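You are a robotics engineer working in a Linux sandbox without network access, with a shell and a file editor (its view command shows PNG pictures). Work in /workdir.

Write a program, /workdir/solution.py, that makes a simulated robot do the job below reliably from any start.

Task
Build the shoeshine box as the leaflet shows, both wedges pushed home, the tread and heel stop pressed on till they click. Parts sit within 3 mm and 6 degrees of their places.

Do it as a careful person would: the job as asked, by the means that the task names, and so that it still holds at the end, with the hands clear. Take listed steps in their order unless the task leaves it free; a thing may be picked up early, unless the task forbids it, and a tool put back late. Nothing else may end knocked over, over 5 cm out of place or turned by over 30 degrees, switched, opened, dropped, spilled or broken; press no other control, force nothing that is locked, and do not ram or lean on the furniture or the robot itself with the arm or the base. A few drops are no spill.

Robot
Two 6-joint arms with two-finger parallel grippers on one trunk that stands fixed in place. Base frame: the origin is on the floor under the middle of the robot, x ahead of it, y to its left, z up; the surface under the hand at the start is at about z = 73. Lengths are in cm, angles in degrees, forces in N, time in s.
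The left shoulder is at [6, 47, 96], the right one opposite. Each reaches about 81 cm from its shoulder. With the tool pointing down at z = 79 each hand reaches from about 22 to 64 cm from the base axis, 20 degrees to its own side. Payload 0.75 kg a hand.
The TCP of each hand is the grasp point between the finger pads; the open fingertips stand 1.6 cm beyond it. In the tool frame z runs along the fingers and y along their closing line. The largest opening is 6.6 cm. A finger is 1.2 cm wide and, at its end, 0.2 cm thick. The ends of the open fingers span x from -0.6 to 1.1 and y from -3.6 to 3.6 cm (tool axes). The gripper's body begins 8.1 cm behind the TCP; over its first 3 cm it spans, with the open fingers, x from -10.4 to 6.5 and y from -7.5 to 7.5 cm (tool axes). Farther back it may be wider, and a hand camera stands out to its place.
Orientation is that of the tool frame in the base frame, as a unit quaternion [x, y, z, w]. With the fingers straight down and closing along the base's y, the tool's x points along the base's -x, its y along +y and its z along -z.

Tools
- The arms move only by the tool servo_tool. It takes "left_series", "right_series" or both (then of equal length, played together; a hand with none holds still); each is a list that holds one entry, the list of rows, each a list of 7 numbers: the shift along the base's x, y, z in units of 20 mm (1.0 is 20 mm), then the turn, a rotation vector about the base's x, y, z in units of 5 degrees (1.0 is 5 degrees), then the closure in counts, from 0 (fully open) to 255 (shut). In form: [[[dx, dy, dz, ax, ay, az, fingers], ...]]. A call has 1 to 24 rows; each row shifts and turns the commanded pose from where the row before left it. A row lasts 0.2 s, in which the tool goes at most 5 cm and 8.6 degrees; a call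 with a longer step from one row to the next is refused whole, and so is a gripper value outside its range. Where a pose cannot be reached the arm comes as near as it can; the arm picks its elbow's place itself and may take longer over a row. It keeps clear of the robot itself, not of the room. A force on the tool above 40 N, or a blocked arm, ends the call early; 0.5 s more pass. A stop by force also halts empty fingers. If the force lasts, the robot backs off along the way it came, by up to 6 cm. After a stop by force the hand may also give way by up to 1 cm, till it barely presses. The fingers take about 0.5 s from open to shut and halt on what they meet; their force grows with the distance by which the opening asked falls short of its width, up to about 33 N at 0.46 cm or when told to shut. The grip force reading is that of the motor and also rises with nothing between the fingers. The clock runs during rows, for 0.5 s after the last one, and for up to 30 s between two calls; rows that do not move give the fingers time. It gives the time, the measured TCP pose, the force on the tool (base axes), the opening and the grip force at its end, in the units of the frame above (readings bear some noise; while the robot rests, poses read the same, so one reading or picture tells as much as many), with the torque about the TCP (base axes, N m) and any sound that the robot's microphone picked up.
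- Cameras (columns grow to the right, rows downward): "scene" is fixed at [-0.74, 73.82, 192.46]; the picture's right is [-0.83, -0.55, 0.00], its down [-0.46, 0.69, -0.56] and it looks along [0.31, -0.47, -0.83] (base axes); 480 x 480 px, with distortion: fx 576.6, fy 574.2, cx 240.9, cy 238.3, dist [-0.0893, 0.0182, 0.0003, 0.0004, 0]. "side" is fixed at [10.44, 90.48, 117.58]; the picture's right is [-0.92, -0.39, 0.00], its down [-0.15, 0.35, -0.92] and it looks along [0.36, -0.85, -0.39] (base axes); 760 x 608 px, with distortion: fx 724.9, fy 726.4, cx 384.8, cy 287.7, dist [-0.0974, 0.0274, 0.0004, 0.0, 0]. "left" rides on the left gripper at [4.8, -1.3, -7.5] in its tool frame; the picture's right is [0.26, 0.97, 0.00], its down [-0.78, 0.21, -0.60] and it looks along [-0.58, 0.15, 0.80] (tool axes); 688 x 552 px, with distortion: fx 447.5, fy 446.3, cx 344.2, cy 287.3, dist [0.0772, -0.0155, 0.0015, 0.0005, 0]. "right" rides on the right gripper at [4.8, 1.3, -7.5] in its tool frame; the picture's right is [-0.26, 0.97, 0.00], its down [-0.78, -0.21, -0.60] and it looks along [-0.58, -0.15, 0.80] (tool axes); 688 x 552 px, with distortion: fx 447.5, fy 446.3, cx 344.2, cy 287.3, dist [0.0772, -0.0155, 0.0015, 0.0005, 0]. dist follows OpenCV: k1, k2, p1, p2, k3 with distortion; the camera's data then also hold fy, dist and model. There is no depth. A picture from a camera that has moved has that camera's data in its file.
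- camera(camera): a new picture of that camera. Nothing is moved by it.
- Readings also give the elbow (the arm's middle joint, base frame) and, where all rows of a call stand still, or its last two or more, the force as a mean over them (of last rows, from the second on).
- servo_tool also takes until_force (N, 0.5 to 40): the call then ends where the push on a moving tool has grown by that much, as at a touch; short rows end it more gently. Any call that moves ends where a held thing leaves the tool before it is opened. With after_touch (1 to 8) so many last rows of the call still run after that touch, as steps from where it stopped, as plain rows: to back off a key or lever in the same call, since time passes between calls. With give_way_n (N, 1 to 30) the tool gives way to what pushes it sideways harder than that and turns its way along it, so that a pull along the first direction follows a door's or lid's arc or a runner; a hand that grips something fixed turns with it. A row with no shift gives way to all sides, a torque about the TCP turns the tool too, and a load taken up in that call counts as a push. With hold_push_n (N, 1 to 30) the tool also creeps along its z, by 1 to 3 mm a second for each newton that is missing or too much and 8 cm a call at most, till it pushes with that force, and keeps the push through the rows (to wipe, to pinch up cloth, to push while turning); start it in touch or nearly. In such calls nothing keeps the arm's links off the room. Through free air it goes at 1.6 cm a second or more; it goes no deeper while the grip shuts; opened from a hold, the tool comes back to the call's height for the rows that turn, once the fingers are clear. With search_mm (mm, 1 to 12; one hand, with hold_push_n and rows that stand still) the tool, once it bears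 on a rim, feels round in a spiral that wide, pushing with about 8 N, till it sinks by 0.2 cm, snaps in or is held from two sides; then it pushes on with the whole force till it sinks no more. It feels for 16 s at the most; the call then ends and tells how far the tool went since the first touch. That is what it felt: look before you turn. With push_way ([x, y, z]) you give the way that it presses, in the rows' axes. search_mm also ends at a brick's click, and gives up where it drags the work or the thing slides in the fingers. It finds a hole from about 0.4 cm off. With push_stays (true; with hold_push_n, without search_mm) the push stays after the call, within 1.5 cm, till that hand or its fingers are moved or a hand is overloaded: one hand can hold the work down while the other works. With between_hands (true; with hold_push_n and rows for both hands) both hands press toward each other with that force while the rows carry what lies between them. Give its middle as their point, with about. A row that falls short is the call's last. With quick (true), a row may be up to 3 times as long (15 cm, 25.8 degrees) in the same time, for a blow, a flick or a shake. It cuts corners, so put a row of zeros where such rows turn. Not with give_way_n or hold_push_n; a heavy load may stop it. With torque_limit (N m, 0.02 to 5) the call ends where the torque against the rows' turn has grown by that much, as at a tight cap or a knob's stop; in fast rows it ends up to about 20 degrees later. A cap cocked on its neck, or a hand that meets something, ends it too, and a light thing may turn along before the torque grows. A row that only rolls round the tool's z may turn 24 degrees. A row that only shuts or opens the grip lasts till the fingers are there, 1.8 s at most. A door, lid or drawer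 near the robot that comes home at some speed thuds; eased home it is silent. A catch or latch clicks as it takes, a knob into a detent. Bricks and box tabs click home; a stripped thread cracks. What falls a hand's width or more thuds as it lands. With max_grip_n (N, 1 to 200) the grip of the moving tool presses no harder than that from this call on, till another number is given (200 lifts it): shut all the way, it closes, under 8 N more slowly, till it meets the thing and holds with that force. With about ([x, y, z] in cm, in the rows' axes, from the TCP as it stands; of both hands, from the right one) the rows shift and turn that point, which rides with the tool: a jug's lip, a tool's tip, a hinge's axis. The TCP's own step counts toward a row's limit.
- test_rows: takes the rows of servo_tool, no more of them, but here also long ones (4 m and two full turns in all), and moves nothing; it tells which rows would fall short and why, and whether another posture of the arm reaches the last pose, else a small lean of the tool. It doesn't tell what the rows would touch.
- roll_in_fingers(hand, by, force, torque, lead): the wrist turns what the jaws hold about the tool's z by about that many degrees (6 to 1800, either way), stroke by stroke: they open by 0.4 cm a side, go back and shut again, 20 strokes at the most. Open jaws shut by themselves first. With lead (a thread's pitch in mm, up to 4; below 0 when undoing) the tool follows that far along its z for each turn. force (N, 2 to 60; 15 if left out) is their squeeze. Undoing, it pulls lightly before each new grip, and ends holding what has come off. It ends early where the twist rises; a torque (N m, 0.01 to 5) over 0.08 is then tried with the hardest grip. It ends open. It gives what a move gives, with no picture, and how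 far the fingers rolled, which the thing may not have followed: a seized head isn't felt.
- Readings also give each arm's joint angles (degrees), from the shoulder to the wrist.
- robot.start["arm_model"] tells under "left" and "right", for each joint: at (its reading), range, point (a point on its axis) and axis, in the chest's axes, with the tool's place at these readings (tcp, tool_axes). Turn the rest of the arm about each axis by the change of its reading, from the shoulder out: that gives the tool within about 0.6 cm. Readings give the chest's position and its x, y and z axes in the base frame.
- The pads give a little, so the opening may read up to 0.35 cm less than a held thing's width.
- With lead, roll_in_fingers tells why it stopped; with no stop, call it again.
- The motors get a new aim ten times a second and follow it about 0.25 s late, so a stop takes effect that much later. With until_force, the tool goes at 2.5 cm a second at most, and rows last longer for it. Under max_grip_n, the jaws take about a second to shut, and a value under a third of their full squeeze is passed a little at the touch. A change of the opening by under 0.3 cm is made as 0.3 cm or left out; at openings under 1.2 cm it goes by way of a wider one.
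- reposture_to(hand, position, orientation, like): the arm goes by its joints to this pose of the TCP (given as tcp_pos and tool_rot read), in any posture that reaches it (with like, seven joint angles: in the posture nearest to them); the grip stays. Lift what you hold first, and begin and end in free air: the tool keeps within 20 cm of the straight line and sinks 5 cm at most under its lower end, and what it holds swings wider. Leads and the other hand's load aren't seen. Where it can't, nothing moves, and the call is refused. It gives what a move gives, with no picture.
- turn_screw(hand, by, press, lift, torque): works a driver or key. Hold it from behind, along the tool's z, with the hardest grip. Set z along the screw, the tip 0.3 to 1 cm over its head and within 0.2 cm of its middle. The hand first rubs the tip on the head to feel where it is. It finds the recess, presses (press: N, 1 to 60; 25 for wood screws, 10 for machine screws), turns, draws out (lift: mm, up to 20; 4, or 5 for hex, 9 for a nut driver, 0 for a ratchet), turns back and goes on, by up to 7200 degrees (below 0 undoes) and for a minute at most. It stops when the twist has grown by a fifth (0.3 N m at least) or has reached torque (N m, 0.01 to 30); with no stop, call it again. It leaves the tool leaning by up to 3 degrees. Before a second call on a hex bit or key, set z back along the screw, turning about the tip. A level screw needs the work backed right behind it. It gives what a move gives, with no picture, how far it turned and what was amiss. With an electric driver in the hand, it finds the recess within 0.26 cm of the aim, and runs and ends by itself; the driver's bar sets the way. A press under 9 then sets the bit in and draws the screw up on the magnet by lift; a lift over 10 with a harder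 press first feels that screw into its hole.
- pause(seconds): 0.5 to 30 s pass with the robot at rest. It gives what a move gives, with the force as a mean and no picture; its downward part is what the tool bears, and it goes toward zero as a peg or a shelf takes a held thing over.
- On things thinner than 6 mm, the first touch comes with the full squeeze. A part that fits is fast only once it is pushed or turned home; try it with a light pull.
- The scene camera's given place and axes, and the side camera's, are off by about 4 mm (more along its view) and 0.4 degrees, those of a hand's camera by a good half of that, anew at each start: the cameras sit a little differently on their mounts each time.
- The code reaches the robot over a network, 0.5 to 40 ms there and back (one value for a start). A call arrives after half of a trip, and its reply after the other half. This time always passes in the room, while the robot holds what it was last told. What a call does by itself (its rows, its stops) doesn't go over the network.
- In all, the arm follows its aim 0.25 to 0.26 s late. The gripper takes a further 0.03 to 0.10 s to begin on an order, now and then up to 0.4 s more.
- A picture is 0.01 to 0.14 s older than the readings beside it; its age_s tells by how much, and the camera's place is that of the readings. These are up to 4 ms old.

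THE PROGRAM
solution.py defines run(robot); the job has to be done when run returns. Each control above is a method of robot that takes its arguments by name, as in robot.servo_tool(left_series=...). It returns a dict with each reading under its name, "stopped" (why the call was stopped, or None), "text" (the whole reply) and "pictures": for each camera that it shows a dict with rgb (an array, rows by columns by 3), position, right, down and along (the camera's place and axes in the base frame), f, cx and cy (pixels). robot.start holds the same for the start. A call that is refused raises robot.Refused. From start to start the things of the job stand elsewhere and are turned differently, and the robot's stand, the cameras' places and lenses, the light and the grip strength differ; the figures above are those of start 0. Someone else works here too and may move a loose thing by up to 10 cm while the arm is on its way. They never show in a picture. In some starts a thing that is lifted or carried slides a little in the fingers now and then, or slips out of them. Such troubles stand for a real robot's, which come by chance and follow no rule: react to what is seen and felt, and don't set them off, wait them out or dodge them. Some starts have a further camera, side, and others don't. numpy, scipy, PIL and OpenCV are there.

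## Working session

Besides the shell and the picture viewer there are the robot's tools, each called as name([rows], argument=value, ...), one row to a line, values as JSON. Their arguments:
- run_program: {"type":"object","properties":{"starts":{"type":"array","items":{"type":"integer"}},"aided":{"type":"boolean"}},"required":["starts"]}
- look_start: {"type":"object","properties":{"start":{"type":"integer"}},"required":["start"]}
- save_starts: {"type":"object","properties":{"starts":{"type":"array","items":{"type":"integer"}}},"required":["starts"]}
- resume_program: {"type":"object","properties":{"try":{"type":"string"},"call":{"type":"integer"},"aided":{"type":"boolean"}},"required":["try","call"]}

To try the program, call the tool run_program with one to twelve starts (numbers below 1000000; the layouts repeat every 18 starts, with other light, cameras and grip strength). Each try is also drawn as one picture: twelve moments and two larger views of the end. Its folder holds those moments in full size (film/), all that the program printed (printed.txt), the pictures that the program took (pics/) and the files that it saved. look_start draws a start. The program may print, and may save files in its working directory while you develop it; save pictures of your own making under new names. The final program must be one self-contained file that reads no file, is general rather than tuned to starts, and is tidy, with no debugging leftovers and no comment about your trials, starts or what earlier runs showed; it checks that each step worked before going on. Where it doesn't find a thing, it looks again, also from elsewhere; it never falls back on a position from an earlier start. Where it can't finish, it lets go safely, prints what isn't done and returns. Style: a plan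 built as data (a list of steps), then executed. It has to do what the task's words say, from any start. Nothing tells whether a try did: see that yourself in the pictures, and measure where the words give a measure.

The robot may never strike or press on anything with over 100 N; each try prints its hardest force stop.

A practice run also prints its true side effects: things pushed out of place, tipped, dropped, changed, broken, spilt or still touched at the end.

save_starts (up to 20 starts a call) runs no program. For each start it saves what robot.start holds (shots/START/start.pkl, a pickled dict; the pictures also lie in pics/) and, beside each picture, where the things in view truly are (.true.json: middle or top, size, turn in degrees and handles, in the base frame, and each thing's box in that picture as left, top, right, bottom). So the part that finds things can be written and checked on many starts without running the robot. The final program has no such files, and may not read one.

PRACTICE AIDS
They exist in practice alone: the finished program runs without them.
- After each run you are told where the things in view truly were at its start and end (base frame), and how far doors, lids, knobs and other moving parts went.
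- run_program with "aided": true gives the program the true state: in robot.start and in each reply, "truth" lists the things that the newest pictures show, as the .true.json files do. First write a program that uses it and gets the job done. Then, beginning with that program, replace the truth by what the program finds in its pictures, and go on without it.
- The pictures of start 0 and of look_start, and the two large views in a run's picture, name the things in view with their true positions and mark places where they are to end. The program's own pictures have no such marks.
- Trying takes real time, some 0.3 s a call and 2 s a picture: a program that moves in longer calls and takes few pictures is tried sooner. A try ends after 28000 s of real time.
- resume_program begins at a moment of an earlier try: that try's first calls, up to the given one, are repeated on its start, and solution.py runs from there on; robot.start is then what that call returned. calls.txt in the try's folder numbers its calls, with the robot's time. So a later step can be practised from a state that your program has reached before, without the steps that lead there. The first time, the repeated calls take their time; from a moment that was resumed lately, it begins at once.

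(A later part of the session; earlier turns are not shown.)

```bash
cd /workdir && cat src/50_workshop.py
```

```text
# ---------------------------------------------------------------- hands and eyes together

SURVEY = np.array([
    (-25, 5, 95, 10, 110, -30), (25, -15, 120, -45, 65, -105), (45, 0, 115, -60, 65, -110), (60, 5, 100, -45, 45, -110),
    (45, 10, 85, -25, 65, -130), (55, 30, 55, -30, 75, -125), (10, 5, 90, 10, 110, 0), (55, 35, 50, 20, 105, 50),
    (35, 30, 50, 30, 90, 100), (0, -30, 125, 35, 80, 75), (0, 0, 100, 40, 65, 70)], float)
LIFT, ABOVE_ALL = 4.5, 107.0
FLAT_KINDS = (FLOOR, BRIDGE, TRAY, FOOTREST)
SMALL_KINDS = (WEDGE, PILLAR, HEEL, TREAD)
PART_KINDS = (BRIDGE, FOOTREST, SIDE, DIVIDER, END, *SMALL_KINDS)
SQUASH = {TREAD: 1.5, PILLAR: 0.75}


class Workshop:
    """The robot with what it knows of the table, and its basic skills."""

    def __init__(self, robot):
        self.rig, self.scene = Rig(robot), Scene()
        self.arms = list(self.rig.arms.values())
        self.lens, self.white, self.site, self.reserved = {}, None, None, []

    @property
    def box(self):
        return [thing for thing in self.scene.things if thing.seat is not None]

    def built(self, *kinds):
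        return [thing for thing in self.box if thing.kind in kinds]

    def loose(self, *kinds):
        return [thing for thing in self.scene.of(*(kinds or PART_KINDS)) if thing.seat is None]

    def needed(self, kind):
        if not self.loose(kind):
            raise Trouble(f"the {kind.name} is not found")
        return self.loose(kind)

    def go(self, arm, goal, dwell=0, elbow_room=1.5):
        """Goes to joint angles if there is a free way, and says whether there was one."""
        other = self.rig.other(arm)
        free = np.isfinite(goal).all() and ball_gap(bulk(arm, goal), bulk(other, other.q)) > elbow_room
        path = route(self.scene, arm, goal, other) if free else None
        if path is not None:
            self.rig.follow(arm, path, dwell)
            if arm.adrift:
                self.rig.anchor(arm)
        return path is not None

    def move(self, arm, goal, elbow_room):
        """Goes to joint angles, after sending the other arm away if that is near or in the way, and free to go."""
        other = self.rig.other(arm)
        free = not (other.held and other.held.seat is not None)
        if not (self.go(arm, goal, 1, elbow_room if free else 1.0) or (free and self.go(other, PARK) and self.go(arm, goal, 1))):
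            raise Trouble(f"the {arm.side} arm finds no way")

    @contextmanager
    def shunning(self, tool):
        """Marks a tool pose as one to avoid, if trouble comes of it."""
        try:
            yield
        except Trouble:
            if not any(arm.held and arm.slipped for arm in self.arms):
                self.scene.shunned.append(tool)
            raise

    def travel(self, arm, tool, elbow_room=7.0):
        with self.shunning(tool):
            self.move(arm, arm.solve(tool), elbow_room)

    def park(self, arm):
        if np.abs(arm.q - PARK).max() > 8:
            self.move(arm, PARK, 1.0)

    def picture(self, arm):
        self.lens[arm.side] = self.rig.picture(arm)
        return self.lens[arm.side]

    def first_survey(self):
        """Looks over the table from high up, calibrates the arms on what is seen, and finds the kit."""
        rig, views = self.rig, []
        for arm in self.arms:
            rig.slide(arm, frame(arm.tool[:3, :3], (*arm.tool[:2, 3], ABOVE_ALL)), 2)
            rig.follow(arm, stepped(arm, [arm.q, PARK]))
            rig.anchor(arm)
        for arm in self.arms:
            for q in SURVEY:
                rig.follow(arm, stepped(arm, [arm.q, q]), dwell=2)
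                views.append(self.picture(arm))
            rig.follow(arm, stepped(arm, [arm.q, PARK]))
        self.understand(views)

    def understand(self, views):
        calibration, pairs = self.rig.calibration, matched_spots(views)
        calibration.update(calibrate_by_texture(views, pairs))
        for view in views:
            view.calibrate(calibration)
        self.white, known = whites(views), []
        for body in [stocked_rack(), *(lying_ways(kind)[0] for kind in FLAT_KINDS)]:
            for thing, level in zip(find(views, self.white, [body], known) or [], body):
                known.append(Thing(thing.kind, at(*thing.pose[:2, 3], level.pose[2, 3], heading(thing.pose))))
        if len(known) < 8:
            raise Trouble("the kit is not found")
        for width in (12, 6):
            groups = [Group([thing], lying(0.25, 1.0, 0.02, 0.05)) for thing in known if thing.kind.colour]
            fit(views, groups, known, width, width / 12, calibration, most=80)
            for view in views:
                view.calibrate(calibration)
        self.scene.things = known
        self.find_missing(views)
        self.scene.surroundings = Surroundings(views, pairs, self.scene.things, self.white)

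    def find_missing(self, views):
        for kind in dict.fromkeys(FLAT_KINDS + PART_KINDS):
            for _ in range(kind.count - len(self.scene.of(kind))):
                self.scene.things += find(views, self.white, lying_ways(kind), self.scene.things, kind in PART_KINDS) or []

    def find_again(self, views, thing, trusted=True):
        """Finds a loose thing in the views and says whether it did. A small one that is not trusted lies elsewhere."""
        kind = thing.kind
        hint, wrong = ([thing], []) if trusted or kind not in SMALL_KINDS else (None, [thing])
        found = find(views, self.white, lying_ways(kind), self.scene.but(thing), kind in PART_KINDS, hint, wrong)
        if found:
            thing.pose = min(found[0].pose @ kind.twins, key=lambda pose: apart(pose, thing.pose)[1])
        return bool(found)

    def find_box(self, views):
        """Finds the box as a whole. Parts that are no longer in it count as loose again."""
        box = self.box
        found = find(views, self.white, [box], self.scene.but(*box), hint=box)
        for thing, there in zip(box, found or ()):
            thing.pose = there.pose
        groups = [Group([thing], lying(0.08, 0.5, 0.06, 0.4)) for thing in box]
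        fit([copy.copy(view) for view in views], groups, self.scene.things, 6, 0.7, most=80)
        note("   stock", [(g.things[0].kind.name, round(float(g.support), 2), int(g.seen)) for g in groups])
        for thing, group in zip(box, groups):
            if thing.kind is not FLOOR and group.support < 0.35 and group.seen > 60:
                thing.seat, thing.home = None, False
        if len(self.box) == 1 and np.greater(apart(self.box[0].pose, self.site), (2, 6)).any():
            self.box[0].seat = None

    def take_stock(self, missing):
        """Looks over the whole table again with the hands that are free, and finds anew whatever has moved."""
        views, dropped = [], []
        for arm in self.arms:
            if arm.held and arm.slipped:
                part, arm.held = arm.held, None
                if part.seat is None:
                    part.pose = at(*part.middle[:2], 0, heading(part.pose)) @ part.kind.resting(np.eye(3))
                    dropped.append(part)
        for arm in self.arms:
            self.park(arm)
        for arm in self.arms:
            if not arm.held:
                self.rig.grip(arm, WIDEST)
                views += [self.picture(arm) for q in SURVEY if self.go(arm, q, 2)]
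                self.park(arm)
        if self.box:
            self.find_box(views)
        resting = self.scene.but(*self.box, *self.scene.of(RACK), *(arm.held for arm in self.arms))
        for thing in sorted(resting, key=lambda thing: (thing is missing or thing in dropped, -thing.kind.reach)):
            if thing in dropped or in_plain_view(views, thing, self.scene.things):
                self.find_again(views, thing, thing is not missing)
        self.find_missing(views)

    def look(self, arm, targets, point, count, views=(), distances=(18, 24, 30)):
        """Adds pictures from those places that tell most about the targets near a point."""
        other, views = self.rig.other(arm), list(views)
        self.rig.grip(arm, WIDEST)
        postures, costs = vantages(self.scene, arm, other, point, distances)
        some = np.random.default_rng(int(self.rig.reply["clock"])).permutation(len(costs))[:45]
        postures, costs = postures[some], costs[some]

        def told(view):
            return np.array([telling(view, thing, self.scene.things, point) for thing in targets])

        gains = np.array([told(self.lens[arm.side].imagined(
            {arm.side: (q, WIDEST), other.side: (other.q, other.opening)}, self.rig.calibration)) for q in postures])
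        known, wanted = np.eye(6) * 25 + sum(map(told, views)), len(views) + count
        for _ in range(min(len(costs), count + 4)):
            doubts = np.trace(np.linalg.inv(known + gains), axis1=-1, axis2=-2)
            best = np.argmin(np.log(doubts).mean(1) + 0.12 * costs)
            costs[best] = np.inf
            if self.go(arm, postures[best], 2):
                views.append(self.picture(arm))
                known = known + gains[best]
            if len(views) == wanted:
                break
        return views

    def inspect(self, thing, slack=1.5):
        """Looks closely at a loose thing, which may be off by the slack, and learns exactly how it lies.

        If it is not there, the hand looks from farther off, and then closely again where it is.
        """
        for _ in range(3):
            arm = min((a for a in self.arms if not a.held), key=lambda a: np.linalg.norm(a.linkage.shoulder - thing.middle))
            self.park(self.rig.other(arm))
            before, wide = thing.middle, slack > 2
            distances = np.array([18, 24, 30]) + wide * (6 + 0.6 * thing.kind.reach)
            views = self.look(arm, [thing], before, 4 if slack > 9 else 3, distances=distances)
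            if len(views) > 1 and self.find_again(views, thing):
                if np.linalg.norm(thing.middle - before) < min(slack, 4):
                    return
                slack = 1.5
            elif slack > 9:
                break
            else:
                slack = 10
        raise Trouble(f"the {thing.kind.name} is not where it was", thing)

    def measure(self, views, groups, width=12):
        """Fits the groups to the views. What is held is taken to ride with its hand from view to view."""
        for view in views:
            view.calibrate(self.rig.calibration)
            view.drift = {arm.held: view.arms[arm.side].tool @ inverse(arm.tool) for arm in self.arms if arm.held}
        before = [group.things[0].pose for group in groups]
        fit(views, groups, self.scene.things, width)
        for arm in self.arms:
            if arm.held:
                arm.grasp = inverse(arm.tool) @ arm.held.pose
        note("  fit", len(views), *["| %s %d %d %.2f %s" % (g.things[0].kind.name, len(g.things), g.seen, g.support, twist_to(p, g.things[0].pose)) for g, p in zip(groups, before)])

    def in_hand(self, arm, shift=0.2, swing=2.5):
        """How a held part may sit otherwise than thought: least along the jaws, and swung most about them."""
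        short = np.clip(5 / arm.held.kind.reach, 0.7, 1.6)
        return Group([arm.held], spread(arm.tool, (shift, 0.05, shift), short * swing * np.array([0.5, 1, 0.5])),
                     carry(arm.tool, PAD))

    def has_slid(self, arm, views, support):
        """If the views bear out badly how a part is held, searches whether it has slid or swung in the fingers."""
        part, before = arm.held, arm.held.pose
        best, far = (max(support + 0.15, 0.6), before), min(0.4 * part.kind.reach, 2)
        wide = Group([part], spread(arm.tool, (far, 0.04, far), (1, 20, 1)), carry(arm.tool, PAD))
        for motion in scan(views, wide, self.scene.things) if support < 0.65 else ():
            part.pose = motion @ before
            group = self.in_hand(arm, 0.1, 1.2)
            fit([copy.copy(view) for view in views], [group], self.scene.things)
            best = max(best, (group.support, part.pose), key=lambda pair: pair[0])
        part.pose, arm.grasp = best[1], inverse(arm.tool) @ best[1]
        note("  SLID", support, best[0], twist_to(before, part.pose)) if part.pose is not before else None
        return part.pose is not before

    def reach_for(self, arm, thing, grasp):
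        """Closes the fingers on a thing, after a last look from just above it."""
        rig, before = self.rig, thing.pose
        self.travel(arm, backed(thing.pose @ grasp.pose))
        group = Group([thing], lying(0.08, 3 / thing.kind.reach, 0.06, 2 / thing.kind.reach))
        self.measure([self.picture(arm)], [group])
        if group.support < 0.3 and group.seen > 15:
            thing.pose = before
            raise Trouble(f"the {thing.kind.name} is not where it was")
        rig.grip(arm, grasp.opening)
        goal = thing.pose @ grasp.pose
        with self.shunning(goal):
            rig.settle(arm, backed(goal, 2.8), within=(0.12, 0.12, 0.3))
            rig.settle(arm, backed(goal, 0.5), within=(0.12, 0.12, 0.2), step=0.7, tries=3)
            rig.settle(arm, goal, within=(0.15, 0.15, 0.1), step=0.4, tries=2)
            note("  at grasp", twist_to(goal, arm.tool))
            rig.grip(arm, 0)
            note("  closed", arm.opening, grasp.width, twist_to(goal, arm.tool))
            arm.grip, arm.squeezed = grasp, arm.opening
            if not -SQUASH.get(thing.kind, 0.45) < arm.opening - grasp.width < 0.25:
                self.let_go(arm)
                raise Trouble(f"the fingers missed the {thing.kind.name}")
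        miss = inverse(arm.tool) @ goal
        squared = frame(spin(spin_of(miss[:3, :3]) * Y), miss[:3, 3] * (1, 0, 1))
        arm.held, arm.grasp = thing, squared @ inverse(grasp.pose)

    def take(self, arm, thing, grasp):
        self.reach_for(arm, thing, grasp)
        self.rig.slide(arm, shifted(arm.tool, 1.0 * Z), 0.35)
        self.rig.slide(arm, shifted(arm.tool, (LIFT - 1) * Z), 0.8)
        self.check_grip(arm)

    def check_grip(self, arm):
        if arm.slipped:
            raise Trouble(f"the {arm.held.kind.name} slipped out of the {arm.side} hand")

    def let_go(self, arm):
        arm.held = None
        self.rig.grip(arm, arm.grip.opening)
        self.rig.slide(arm, backed(arm.tool), 0.8)

    def set_down(self, arm, pose):
        part = arm.held
        self.travel(arm, shifted(pose, 3 * Z) @ inverse(arm.grasp))
        self.check_grip(arm)
        views, held = [self.picture(arm)], self.in_hand(arm, 0.1, 2)
        self.measure(views, [held])
        self.has_slid(arm, views, held.support)
        goal = pose @ inverse(arm.grasp)
        with self.shunning(goal):
            self.rig.settle(arm, shifted(goal, 0.6 * Z), within=(0.2, 0.2, 0.15))
            self.rig.slide(arm, shifted(goal, -0.05 * Z), 0.25)
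        part.pose = pose
        self.let_go(arm)
```

```bash
cd /workdir && cat src/60_assembly.py src/65_pressing.py src/70_plan.py
```

```text
# ---------------------------------------------------------------- the box and its joints

SEATS = {
    FLOOR: [at()],
    END: [at(-11.5, 0, 1.7, 90), at(11.5, 0, 1.7, 90)],
    SIDE: [at(0, -6.2, 1.7), at(0, 6.2, 1.7)],
    DIVIDER: [at(-3.8, 0, 1.7, 90), at(3.8, 0, 1.7, 90)],
    BRIDGE: [at(0, 0, 15.2)],
    WEDGE: [at(12, 0, 16.6, 180), at(-12, 0, 16.6)],
    PILLAR: [at(5, 0, 16.6), at(-5, 0, 16.6)],
    FOOTREST: [at(0, 0, 20.0)],
    TREAD: [at(5, 0, 21.2)],
    HEEL: [at(-7.6, 0, 21.2, 90)],
}


@dataclass
class Joint:
    """How a kind of part goes in: onto which kind, touching it where, and along which way of its own.

    Counted back along that way from the seat, it hovers at clear, meets its mate at entry and is let go at rest.
    """
    onto: Kind
    touches: list
    clear: float
    entry: float
    rest: float = 0.0
    spare: float = 0.3
    way: np.ndarray = field(default_factory=lambda: -Z)


JOINTS = {
    END: Joint(FLOOR, [(3.5, 0, 0), (-3.5, 0, 0)], 3.2, 1.2),
    SIDE: Joint(END, [(11.5, 0, 3.5), (-11.5, 0, 3.5)], 9.0, 3.5),
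    DIVIDER: Joint(SIDE, [(6.2, 0, 3.5), (-6.2, 0, 3.5)], 9.0, 3.5),
    BRIDGE: Joint(END, [(11.5, 0, 4.0), (-11.5, 0, 4.0)], 6.3, 4.2),
    WEDGE: Joint(END, [(0.5, 0, 0.5)], 4.7, 2.9, 0.4, 1.0, X),
    PILLAR: Joint(BRIDGE, [(0, 0, 0)], 3.1, 1.1),
    FOOTREST: Joint(PILLAR, [(5, 0, 0.5), (-5, 0, 0.5)], 3.1, 1.1),
    TREAD: Joint(FOOTREST, [(2.2, 0, 0), (-2.2, 0, 0)], 2.8, 0.8, spare=0.6),
    HEEL: Joint(FOOTREST, [(1.3, 0, 0), (-1.3, 0, 0)], 2.8, 0.8, spare=0.6),
}


def mates(shop, kind, seat):
    """For each touch of a part in this seat, the part of the box that it touches there."""
    built = [thing for thing in shop.box if thing.kind is JOINTS[kind].onto]
    return [min(built, key=lambda thing: np.linalg.norm(thing.seat[:3, 3] - point))
            for point in carry(seat, JOINTS[kind].touches)]


def target(shop, kind, seat):
    """The pose in which a part fits its mates as they truly stand."""
    touches, met = carry(seat, JOINTS[kind].touches), mates(shop, kind, seat)
    frames = [mate.pose @ inverse(mate.seat) for mate in met]
    points = np.array([carry(pose, point) for pose, point in zip(frames, touches)])
    yaw = heading(frames[0])
    if met[0] is not met[-1]:
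        is_now, should = (np.degrees(np.arctan2(*(p[0] - p[1])[1::-1])) for p in (points, touches))
        yaw = is_now - should
    return frame(place=points.mean(0)) @ at(yaw=yaw) @ frame(place=-touches.mean(0)) @ seat


def drawn_back(kind, pose, far):
    """A part's pose so far before its seat. One that slides in sideways is kept a little above its bed."""
    way = JOINTS[kind].way
    return pose @ frame(place=-far * way + (1 + way[2]) * np.clip(0.1 * (far - 0.3), 0, 0.25) * Z)


def approach(kind, pose):
    """Where a part that belongs in a pose is let go, and the shifts from there that it passes on the way."""
    joint = JOINTS[kind]
    rest, *before = (drawn_back(kind, pose, far) for far in (joint.rest, joint.entry, joint.clear))
    return rest, [stop[:3, 3] - rest[:3, 3] for stop in before]


def beside(kind, pose, goal):
    """How far each touch of a part lies from its place, in the part's axes."""
    return (carry(pose, JOINTS[kind].touches) - carry(goal, JOINTS[kind].touches)) @ goal[:3, :3]


def sits(kind, off):
    joint = JOINTS[kind]
    return (np.abs(off) < 0.35 + np.abs(joint.way) * (joint.rest + joint.spare - 0.35)).all()


def seated(shop, seat):
    return next((thing for thing in shop.box if thing.seat is seat), None)


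# ---------------------------------------------------------------- getting the floor to where both hands can work

def foreseen(shop, part):
    """Where a loose part will go, its shifts on the way, and the things that will stand around by then."""
    kind, earlier = part.kind, list(SEATS)[:list(SEATS).index(part.kind)]
    free = [shop.site @ seat for seat in SEATS[kind] if not seated(shop, seat)]
    alike = sorted(shop.loose(kind), key=lambda thing: -thing.middle[1])
    pose = sorted(free, key=lambda pose: -pose[1, 3])[min(alike.index(part), len(free) - 1)]
    built = [Thing(other, shop.site @ seat) for other in earlier for seat in SEATS[other]]
    return *approach(kind, pose), built + [thing for thing in shop.scene.but(part) if thing.kind not in earlier]


def move_aside(shop, part, waiting=()):
    note("move aside", part.kind.name, part.middle)
    bring_within_reach(shop, part, *foreseen(shop, part), waiting)


def drags(start, site):
    """Ways to slide the floor to a site, as equally many poses each: turning early, late, and either way round."""
    steps, ways = np.linspace(0, 1, 13), []
    swing = wrapped(heading(site) - heading(start), 180)
    for angle, early in itertools.product((swing, swing - 180 * np.sign(swing))[:1 + (abs(swing) > 70)], (0.5, 0.1, 0.9)):
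        turned, moved = (np.interp(steps, (0, 0.5, 1), (0, share, 1)) for share in (early, 1 - early))
        ways.append(at(*(start[:2, 3] + moved[:, None] * (site - start)[:2, 3]).T, TABLE, heading(start) + turned * angle))
    return np.array(ways)


def best_drag(shop, floor, way, things):
    """The cost, arm and grasp for sliding the floor along a way by the strip beyond a slot, and how far that goes."""
    best = (np.inf, None, None, 0)
    for arm in shop.arms:
        first = hold_costs(shop.scene, arm, STRIP_GRASPS, way[:1], [], things)[0] + [grasp.cost for grasp in STRIP_GRASPS]
        choices = [STRIP_GRASPS[g] for g in np.argsort(first)[:40]]
        along = np.maximum.accumulate(hold_costs(shop.scene, arm, choices, way[::2], [], things)) + [g.cost for g in choices]
        costs = (along + 3 * np.arange(len(along))[::-1, None])[2:]
        last, g = np.unravel_index(costs.argmin(), costs.shape)
        best = min(best, (costs[last, g], arm, choices[g], 2 * last + 5), key=lambda option: option[0])
    return best


def bridge_lane(shop, site):
    """The best place for the bridge to wait, between the site and the robot."""
    fixed = table_plan(shop.scene.of(RACK, TRAY, SIDE))
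    lanes = [Thing(BRIDGE, at(max(27.3, shop.scene.surroundings.edge + 3.3), y, TABLE, 90)) for y in site[1, 3] + np.arange(-12, 13)]
    return min(lanes, key=lambda lane: abs(lane.middle[1] - site[1, 3]) / 4 + 20 * max(1.5 - fixed(lane.skin).min(), 0)
               + sum(part.kind.reach / 2 for part in shop.loose(*SMALL_KINDS, FOOTREST) if gap_between([part], [lane]) < 1))


def choose_site(shop, bother):
    """Picks the place for the box, for easy reach and with few parts in the way. Returns the floor's way there.

    The bother is the cost of moving the floor at all.
    """
    floor, surroundings, solid = shop.needed(FLOOR)[0], shop.scene.surroundings, shop.scene.of(RACK, TRAY, SIDE, DIVIDER, END)
    fixed, rim, options = table_plan(solid), FLOOR.skin[FLOOR.skin[:, 2] > 1][::4], []
    loose = [(part.kind, part.skin[::len(part.kind.skin) // 40 + 1]) for part in shop.loose(*SMALL_KINDS, BRIDGE, FOOTREST)]
    nearest = max(41, surroundings.edge + 16.8)
    grid = itertools.product(np.arange(nearest, 50), np.arange(-4, 9), (86, 91, 96))
    for x, y, yaw in [(*floor.pose[:2, 3], heading(floor.pose) % 180), *grid]:
        ways = drags(floor.pose, at(x, y, TABLE, yaw))
        points = carry(ways, rim)
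        tight = np.minimum(fixed(points), surroundings.distance(points) + 0.5).min(2)
        costs = (((x - 38) / 2.7) ** 2 + ((y - 2.5) / 2.7) ** 2 + ((yaw - 91) / 5) ** 2 + max(0.8 * (x - 43) - y, 0) ** 2
                 + 2 * np.maximum(2 - tight[:, -1], 0) ** 2 + bother * bool(options) + 0.1 * np.arange(len(ways))
                 + 40 * np.maximum(np.minimum(tight[:, 0] - 0.3, 1.0) - tight.min(1), 0))
        evicts = np.zeros(len(ways), bool)
        for kind, skin in loose:
            gaps = (np.abs(carry(inverse(ways), skin)[..., :2]) - FLOOR.half[:2]).max(-1).min(-1)
            crowded = (gaps.min(1) < np.minimum(gaps[:, 0] - 0.2, 0.8)) | (gaps[:, -1] < 1.2)
            if kind is BRIDGE:
                evicts = crowded = crowded | (abs(carry(inverse(ways[0, -1]), skin.mean(0))[1]) < 13.2)
                costs = costs + crowded * (2.5 + 40 * np.maximum(nearest - 9.7 - points[..., 0].min((1, 2)), 0) + 40 * (x < nearest))
            costs = costs + 1.5 * crowded
        options += zip(costs, ways, evicts)
    best = (np.inf,)
    for cost, way, evicts in sorted(options, key=lambda option: option[0])[:25]:
        if cost < best[0] - 1:
            moves = apart(way[0], way[-1])[0] + apart(way[0], way[-1])[1] > 1.5
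            best = min(best, (cost + (best_drag(shop, floor, way, solid)[0] if moves else 0), way, evicts), key=lambda option: option[0])
    if np.isinf(best[0]):
        raise Trouble("no hand can drag the floor")
    cost, way, evicts = best
    shop.site = at(*way[-1, :2, 3], TABLE, heading(way[-1]) % 180)
    shop.reserved = [Thing(FLOOR, pose) for pose in way] + [bridge_lane(shop, shop.site)] * int(evicts)
    note("site", cost, shop.site[:2, 3], heading(shop.site), "from", floor.pose[:2, 3], heading(floor.pose), "to", heading(way[-1]), evicts)
    return way


def in_the_way(shop, cleared):
    """The next loose part that has to be moved before the floor goes to its site, if any."""
    swept, now = table_plan(shop.reserved[1:]), table_plan(shop.reserved[:1])
    for part in shop.loose(*SMALL_KINDS) + shop.loose(FOOTREST):
        gap = swept(part.skin).min()
        if gap < max(min(0.7, now(part.skin).min() - 0.3), 0.1):
            return part
        if gap < 10 and part not in cleared and part.kind is not FOOTREST:
            cleared.append(part)
            if taking_cost(shop, part, foreseen(shop, part)[2]) > min(taking_cost(shop, part, shop.scene.but(part)), 30) + 3:
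                return part
    return shop.needed(BRIDGE)[0] if shop.reserved[-1].kind is BRIDGE else None


def drag(shop, floor, way):
    cost, arm, grasp, count = best_drag(shop, floor, way, shop.scene.but(floor))
    if np.isinf(cost):
        near = sorted(shop.loose(*SMALL_KINDS), key=lambda part: table_plan(shop.reserved)(part.middle))
        if not near:
            raise Trouble("no hand can drag the floor")
        return move_aside(shop, near[0])
    note(" drag", arm.side, cost, count, (floor.pose @ grasp.pose)[:3, 2:].T.ravel())
    shop.reach_for(arm, floor, grasp)
    tools = np.vstack([between(a, b, 0.6, 2) for a, b in zip(way, way[1:count])]) @ inverse(way[0]) @ arm.tool
    try:
        shop.rig.follow(arm, arm.solve(tools), dwell=2)
        lag = (tools[-1] - arm.tool)[:3, 3] * (1, 1, 0)
        shop.rig.slide(arm, shifted(tools[-1], lag.clip(-2, 2)), 0.4)
        shop.rig.slide(arm, arm.tool)
    finally:
        shop.let_go(arm)
        floor.pose = at(*floor.pose[:2, 3], TABLE, heading(floor.pose))
    shop.inspect(floor, 7)


def lay_floor(shop):
    """Clears a site that both hands reach well and drags the floor there."""
    floor, bridge, cleared, bother = shop.needed(FLOOR)[0], shop.needed(BRIDGE)[0], [], 3
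    empty_hands(shop)
    shop.inspect(floor)
    for _ in range(16):
        way = choose_site(shop, bother)
        if taking_cost(shop, bridge, []) > 8:
            shop.inspect(bridge)
            loosen(shop, bridge)
        elif part := in_the_way(shop, cleared):
            move_aside(shop, part)
        elif sum(apart(way[0], way[-1])) > 1.5:
            drag(shop, floor, way)
            bother *= 1.6
        else:
            floor.pose, floor.seat, shop.reserved = shop.site, SEATS[FLOOR][0], []
            return
    raise Trouble("the floor does not get to its site")


# ---------------------------------------------------------------- putting parts into their seats

DITHER = np.array([(0, 0), (0, 0), (1, 0), (-1, 0), (0, 1), (0, -1), (1, 1), (-1, -1), (1, -1), (-1, 1)]) * 0.1


def measure_box(shop, views, own=(), groups=(), shift=0.25):
    """Measures the box as a whole, and then some of its parts each on its own."""
    whole = Group([thing for thing in shop.box if not any(thing in group.things for group in groups)],
                  lying(shift, 3 * shift, 0.05, 0.1))
    shop.measure(views, [whole, *groups])
    if whole.support < 0.35:
        raise Trouble("the box is not where it was")
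    singles = [Group([thing], lying(0.06, 0.4, 0.04, 0.3)) for thing in own]
    shop.measure(views, singles + [Group(g.things, g.spread / 3) for g in groups], 4)


class Insertion:
    """Guides the part that an arm holds into its seat, while the other hand watches."""

    def __init__(self, shop, arm, seat):
        self.shop, self.rig, self.arm, self.seat, self.part = shop, shop.rig, arm, seat, arm.held
        self.kind, self.joint, self.eye = arm.held.kind, JOINTS[arm.held.kind], shop.rig.other(arm)
        self.mates, self.aside = list(dict.fromkeys(mates(shop, self.kind, seat))), np.zeros(3)

    @property
    def goal(self):
        return target(self.shop, self.kind, self.seat)

    @property
    def tip(self):
        return carry(self.part.pose, np.mean(self.joint.touches, 0))

    @property
    def left(self):
        """How far the part still is from its seat."""
        return (carry(self.goal, np.mean(self.joint.touches, 0)) - self.tip) @ self.goal[:3, :3] @ self.joint.way

    @property
    def off(self):
        """How far the part's touches lie beside their way."""
        return beside(self.kind, self.part.pose, drawn_back(self.kind, self.goal, self.left))

    def tool_at(self, far):
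        return drawn_back(self.kind, self.goal, far) @ frame(place=self.aside) @ inverse(self.arm.grasp)

    def hover(self, far):
        return self.tool_at(far)

    def dip(self):
        self.rig.slide(self.arm, self.tool_at(self.joint.entry - 0.55), 0.2)

    def watch(self, views, count, shift):
        shop, arm = self.shop, self.arm
        shop.check_grip(arm)
        mouth = carry(drawn_back(self.kind, self.goal, self.joint.entry), np.mean(self.joint.touches, 0))
        views = shop.look(self.eye, [self.part, *self.mates], mouth, count, [*views, shop.picture(arm)])
        held = shop.in_hand(arm, shift, 12 * shift)
        measure_box(shop, views, self.mates, [held], shift)
        if shop.has_slid(arm, views, held.support):
            measure_box(shop, views, self.mates, [shop.in_hand(arm, 0.1, 1.2)], shift)
        note("  seen", self.left, self.off.ravel())
        return views

    def astray(self, tool):
        """How far the part's touches lie beside where they would be with the tool in a pose."""
        off = beside(self.kind, self.part.pose, tool @ self.arm.grasp)
        return np.abs(off * (1 - np.abs(self.joint.way))).max()

    def enter(self):
        """Feels for the mouth of the joint, with a new look after each miss."""
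        arm, joint, near = self.arm, self.joint, self.joint.entry + 0.4
        views = self.watch([], 2, 0.22)
        self.rig.settle(arm, self.hover(joint.clear), self.tip, (0.15, 0.15, 0.3))
        for attempt, aside in enumerate(DITHER):
            self.aside = np.r_[aside, 0] if joint.way[2] else np.r_[0, aside]
            self.rig.settle(arm, self.hover(near), self.tip, (0.08, 0.08, 0.2), 0.8)
            earlier = [] if attempt else views
            self.watch([*earlier, self.shop.picture(self.eye)], min(attempt, 1), 0.12 if attempt else 0.08)
            if self.astray(self.hover(near)) > 0.06:
                self.rig.settle(arm, self.hover(near), self.tip, (0.05, 0.05, 0.2))
            note("  mouth", self.left, self.off.ravel())
            self.dip()
            note("  pecked", self.left, self.off.ravel(), self.rig.reply[arm.side + "_wrist_force"])
            if self.left < joint.entry - 0.33 and self.push_in():
                return
        raise Trouble(f"the {self.kind.name} does not go in")

    def push_in(self):
        """Pushes on in short steps, and says whether the part got to where it is let go."""
        stalls, rest = 0, self.joint.rest
        while self.left > rest + 0.06 and stalls < 2:
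            before = self.left
            self.rig.slide(self.arm, self.tool_at(max(before - 0.9, rest - 0.25 - 0.2 * stalls)), 0.3)
            note("  pushed", self.left, self.off.ravel(), self.rig.reply[self.arm.side + "_wrist_force"])
            stalls += self.left > before - 0.1
        return self.left < rest + self.joint.spare

    def run(self):
        self.shop.travel(self.arm, self.hover(self.joint.clear))
        try:
            self.enter()
        except Trouble:
            back = (self.left - self.joint.clear) * self.goal[:3, :3] @ self.joint.way
            self.rig.slide(self.arm, shifted(self.arm.tool, back), 0.6)
            raise
        self.rig.slide(self.arm, self.arm.tool)
        self.part.seat = self.seat
        self.shop.let_go(self.arm)


class SlantedInsertion(Insertion):
    """An end board's tab has no lead-in across its thickness. So the board is held aslant, one edge of the tab
    is dipped into the slot and laid against its wall, and the board is raised upright along that wall."""

    SLANT, SLACK = 20, 0.33
    STOPS = [(0.2, 0.33, 1.0), (0.22, -0.1, 0.92), (0.4, -0.3, 0.75), (0.62, -0.45, 0.55)]

    def __init__(self, shop, arm, seat):
        super().__init__(shop, arm, seat)
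        self.wall = min((1, -1), key=self.cost)

    def cost(self, wall):
        poses = np.array([self.slanted(wall, depth, self.SLACK, 1) for depth in (-2, 0.2)])
        costs = hold_costs(self.shop.scene, self.arm, [self.arm.hold], poses, [], self.shop.scene.but(self.part))
        return costs.max()

    def slanted(self, wall, depth, slack, share):
        """The board's pose with its tab so deep in the slot and so far from a wall, at a share of the whole slant."""
        over_wall = frame(turn(X, -wall * share * self.SLANT), self.aside + wall * (0.66 - slack) * Y)
        return self.goal @ over_wall @ at(0, -wall * 0.6, self.joint.entry - depth)

    def hover(self, far):
        return self.slanted(self.wall, self.joint.entry - far, self.SLACK, 1) @ inverse(self.arm.grasp)

    def dip(self):
        stops = [self.slanted(self.wall, *stop) @ inverse(self.arm.grasp) for stop in self.STOPS]
        self.rig.settle(self.arm, stops[0], self.tip, (0.15, 0.15, 0.08), 0.25, 2)
        note("  dipped", twist_to(stops[0] @ self.arm.grasp, self.part.pose))
        path = [self.rig.line(self.arm, end, 0.2, start) for start, end in zip(stops, stops[1:])]
        self.rig.follow(self.arm, np.vstack(path), dwell=2)


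def misfit(shop, part, count=2):
    """Looks at a part in the box, and returns for each of its touches how far that is from its place."""
    joint, views = JOINTS[part.kind], []
    for arm in shop.arms:
        views.append(shop.picture(arm))
    eye = max(shop.arms, key=lambda arm: np.linalg.norm(arm.tool[:3, 3] - part.middle))
    views = shop.look(eye, [part], part.middle, count, views)
    measure_box(shop, views, groups=[Group([part], spread(part.pose, 0.12 + 0.15 * np.abs(joint.way), np.full(3, 8 / max(part.kind.reach, 4))))])
    goal = target(shop, part.kind, part.seat)
    off = beside(part.kind, part.pose, goal)
    note(" MISFIT", part.kind.name, off.ravel(), spin_of(goal[:3, :3].T @ part.pose[:3, :3]))
    return off


def mount(shop, kind, seat):
    """Takes a loose part of this kind and puts it into its seat."""
    pose, shifts = approach(kind, target(shop, kind, seat))
    arm = next((arm for arm in shop.arms if arm.held and arm.held.kind is kind and hold_costs(
        shop.scene, arm, [arm.hold], pose[None], shifts, shop.scene.but(arm.held)).max() < SHUNNED), None)
    empty_hands(shop, arm)
    if arm is None:
        part = min(shop.needed(kind), key=lambda thing: min(best_transfer(shop, thing, pose, shifts).cost, 50)
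                   + 0.05 * np.linalg.norm(thing.middle - pose[:3, 3]))
        transfer = bring_within_reach(shop, part, pose, shifts)
        pick_up(shop, part, transfer, pose)
        arm = transfer.arm
    part = arm.held
    (SlantedInsertion if kind is END else Insertion)(shop, arm, seat).run()
    if not sits(kind, misfit(shop, part)) and not sits(kind, misfit(shop, part, 3)):
        part.seat = None
        raise Trouble(f"the {kind.name} does not sit right")


def adopt(shop):
    """Counts those loose parts to the box that have fallen into their seats."""
    for kind, joint in JOINTS.items():
        for seat, part in itertools.product(SEATS[kind], shop.loose(kind)):
            if len(shop.built(joint.onto)) == joint.onto.count and not seated(shop, seat) and part.seat is None:
                goal = target(shop, kind, seat)
                pose = min(part.pose @ kind.twins, key=lambda twin: apart(twin, goal)[1])
                if all(arm.held is not part for arm in shop.arms) and apart(pose, goal)[1] < 10 and sits(kind, beside(kind, pose, goal)):
                    part.pose, part.seat = pose, seat


# ---------------------------------------------------------------- pressing parts home

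TOPS = {TREAD: (0, 0, 0.8), HEEL: (0, 0, 1.4)}


@dataclass
class Push:
    """A hand that pushes a part along a way, from the pose in which it begins to."""
    arm: Arm
    part: Thing
    start: np.ndarray
    way: np.ndarray

    @property
    def gone(self):
        return (carry(self.arm.tool, TIP * Z) - carry(self.start, TIP * Z)) @ self.way


def lean_on(rig, pushes, forces, enough):
    """Pushes with both hands at once, with one force after the other, till that is enough; then eases off."""
    try:
        for force in forces:
            aims = {push.arm: [push.arm.aim_to_push(shifted(push.start, push.gone * push.way), force * push.way)] * 3
                    for push in pushes}
            short = rig.play(aims)
            note("  lean", force, [round(p.gone, 2) for p in pushes], [(carry(p.arm.tool, TIP * Z) - carry(p.start, TIP * Z)) for p in pushes], [rig.reply[p.arm.side + "_wrist_force"] for p in pushes], short)
            if short or enough():
                break
    finally:
        rig.play({push.arm: [push.arm.aim_for(push.arm.q)] * 3 for push in pushes})


def left_to_right(parts):
    return sorted(parts, key=lambda part: -part.middle[1])


def drive_wedges(shop):
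    """Takes a wedge in each hand and pushes them toward each other till they bind, so that the box stays where it is."""
    rig, wedges, pushes, travels = shop.rig, left_to_right(shop.built(WEDGE)), [], []
    choices = [grasp for grasp in GRASPS[WEDGE] if grasp.width == 1.0]
    for arm in shop.arms:
        shop.park(arm)
    try:
        for arm, wedge in zip(shop.arms, wedges):
            other, home = rig.other(arm), target(shop, WEDGE, wedge.seat)
            way = home[:3, 0]
            shift = ((home - wedge.pose)[:3, 3] @ way + 0.3) * way
            costs = hold_costs(shop.scene, arm, choices, wedge.pose[None], [shift], shop.scene.things)[0]
            postures = arm.solve(wedge.pose @ np.array([grasp.pose for grasp in choices]))
            costs[~(ball_gap(bulk(arm, postures), bulk(other, other.q)) > 3)] = np.inf
            if np.isinf(costs.min()):
                raise Trouble("no hand gets at the wedge")
            shop.reach_for(arm, wedge, choices[costs.argmin()])
            pushes.append(Push(arm, wedge, arm.tool, way))
            travels.append((home - wedge.pose)[:3, 3] @ way)
        note(" travels", travels)
        for push, travel in zip(pushes, travels):
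            rig.slide(push.arm, shifted(push.start, max(travel, 0) * push.way), 0.2)
        lean_on(rig, pushes, (2, 3, 4, 4, 4), lambda: sum(push.gone for push in pushes) > sum(travels) + 0.45)
    finally:
        for push in pushes:
            shop.let_go(push.arm)
    for wedge in wedges:
        wedge.home = misfit(shop, wedge)[0, 0] > -0.05
    if not all(wedge.home for wedge in wedges):
        raise Trouble("the wedges are not home")


def click_on(shop):
    """Presses on the tread and the heel stop at once with shut fingertips, so that the footrest stays level."""
    rig, parts, pushes, obstacle = shop.rig, left_to_right(shop.built(TREAD, HEEL)), [], None
    for arm, part in zip(shop.arms, parts):
        shop.park(arm)
        start = best_poke(shop.scene, arm, part, carry(part.pose, TOPS[part.kind]), -Z, -0.3 * Z, obstacle)[1]
        if start is None:
            raise Trouble(f"no fingertip gets at the {part.kind.name}")
        pushes.append(Push(arm, part, start, -Z))
        obstacle = bulk(arm, arm.solve(np.array([start, backed(start, 5.5)]))).reshape(-1, 4)
        note(" poke", arm.side, start[:3, 2], start[:3, 1], arm.solve(start))
    for push in pushes:
        rig.grip(push.arm, 0)
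        shop.travel(push.arm, backed(push.start, 5.5), 0.5)
    for push in pushes:
        rig.settle(push.arm, shifted(push.start, 0.6 * Z), within=(0.12, 0.12, 0.15), step=0.8)
    try:
        rig.play({push.arm: push.arm.aims_along(rig.line(push.arm, push.start, 0.2), 1) for push in pushes})
        lean_on(rig, pushes, (5, 10, 15, 20, 24, 28, 28, 31, 31, 34, 34, 37, 37, 40), lambda: rig.snaps >= len(parts))
    finally:
        rig.play({push.arm: push.arm.aims_along(rig.line(push.arm, shifted(push.start, Z), 0.4), 1) for push in pushes})
        for push in pushes:
            rig.slide(push.arm, backed(push.arm.tool), 0.8)
    for part in parts:
        part.home = misfit(shop, part)[:, 2].mean() < (0.2 if rig.snaps >= len(parts) else 0.03)
    if not all(part.home for part in parts):
        raise Trouble("the tread or the heel stop is not home")


# ---------------------------------------------------------------- the plan

@dataclass
class Step:
    name: str
    do: callable
    done: callable


def mounting(kind):
    return [Step(f"put in the {kind.name}" + f" no. {k + 1}" * (kind.count > 1),
                 lambda shop, seat=seat: mount(shop, kind, seat),
                 lambda shop, seat=seat: seated(shop, seat)) for k, seat in enumerate(SEATS[kind])]


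def pressing(name, do, *kinds):
    return Step(name, do, lambda shop: sum(part.home for part in shop.built(*kinds)) == sum(kind.count for kind in kinds))


PLAN = [
    Step("find the kit", Workshop.first_survey, lambda shop: shop.scene.surroundings),
    Step("lay the floor ready", lay_floor, lambda shop: shop.box),
    *mounting(END),
    *mounting(SIDE),
    *mounting(DIVIDER),
    *mounting(BRIDGE),
    *mounting(WEDGE),
    pressing("push the wedges home", drive_wedges, WEDGE),
    *mounting(PILLAR),
    *mounting(FOOTREST),
    *mounting(TREAD),
    *mounting(HEEL),
    pressing("press on the tread and the heel stop", click_on, TREAD, HEEL),
]
PATIENCE = 4


def execute(shop):
    """Does the first step that is not done, again and again. After trouble it takes stock and tries anew."""
    failures, last = dict.fromkeys([step.name for step in PLAN], 0), None
    while step := next((step for step in PLAN if not step.done(shop)), None):
        checkpoint(shop, step.name)
        try:
            if last and shop.scene.surroundings:
                shop.take_stock(last.missing)
                adopt(shop)
            else:
                step.do(shop)
            last = None
        except Trouble as trouble:
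            print(f"{step.name}: {trouble}")
            note(traceback.format_exc(-4))
            failures[step.name], last = failures[step.name] + 1, trouble
            if failures[step.name] > PATIENCE:
                return


def withdraw(shop):
    """Puts down whatever is still held, and takes the hands away."""
    for arm in shop.arms * 2:
        with suppress(Trouble):
            if arm.held and not arm.slipped:
                put_away(shop, arm)
        with suppress(Trouble):
            shop.park(arm)


def run(robot):
    shop = Workshop(robot)
    try:
        execute(shop)
    finally:
        withdraw(shop)
    for step in PLAN:
        if not step.done(shop):
            print("not done:", step.name)
```

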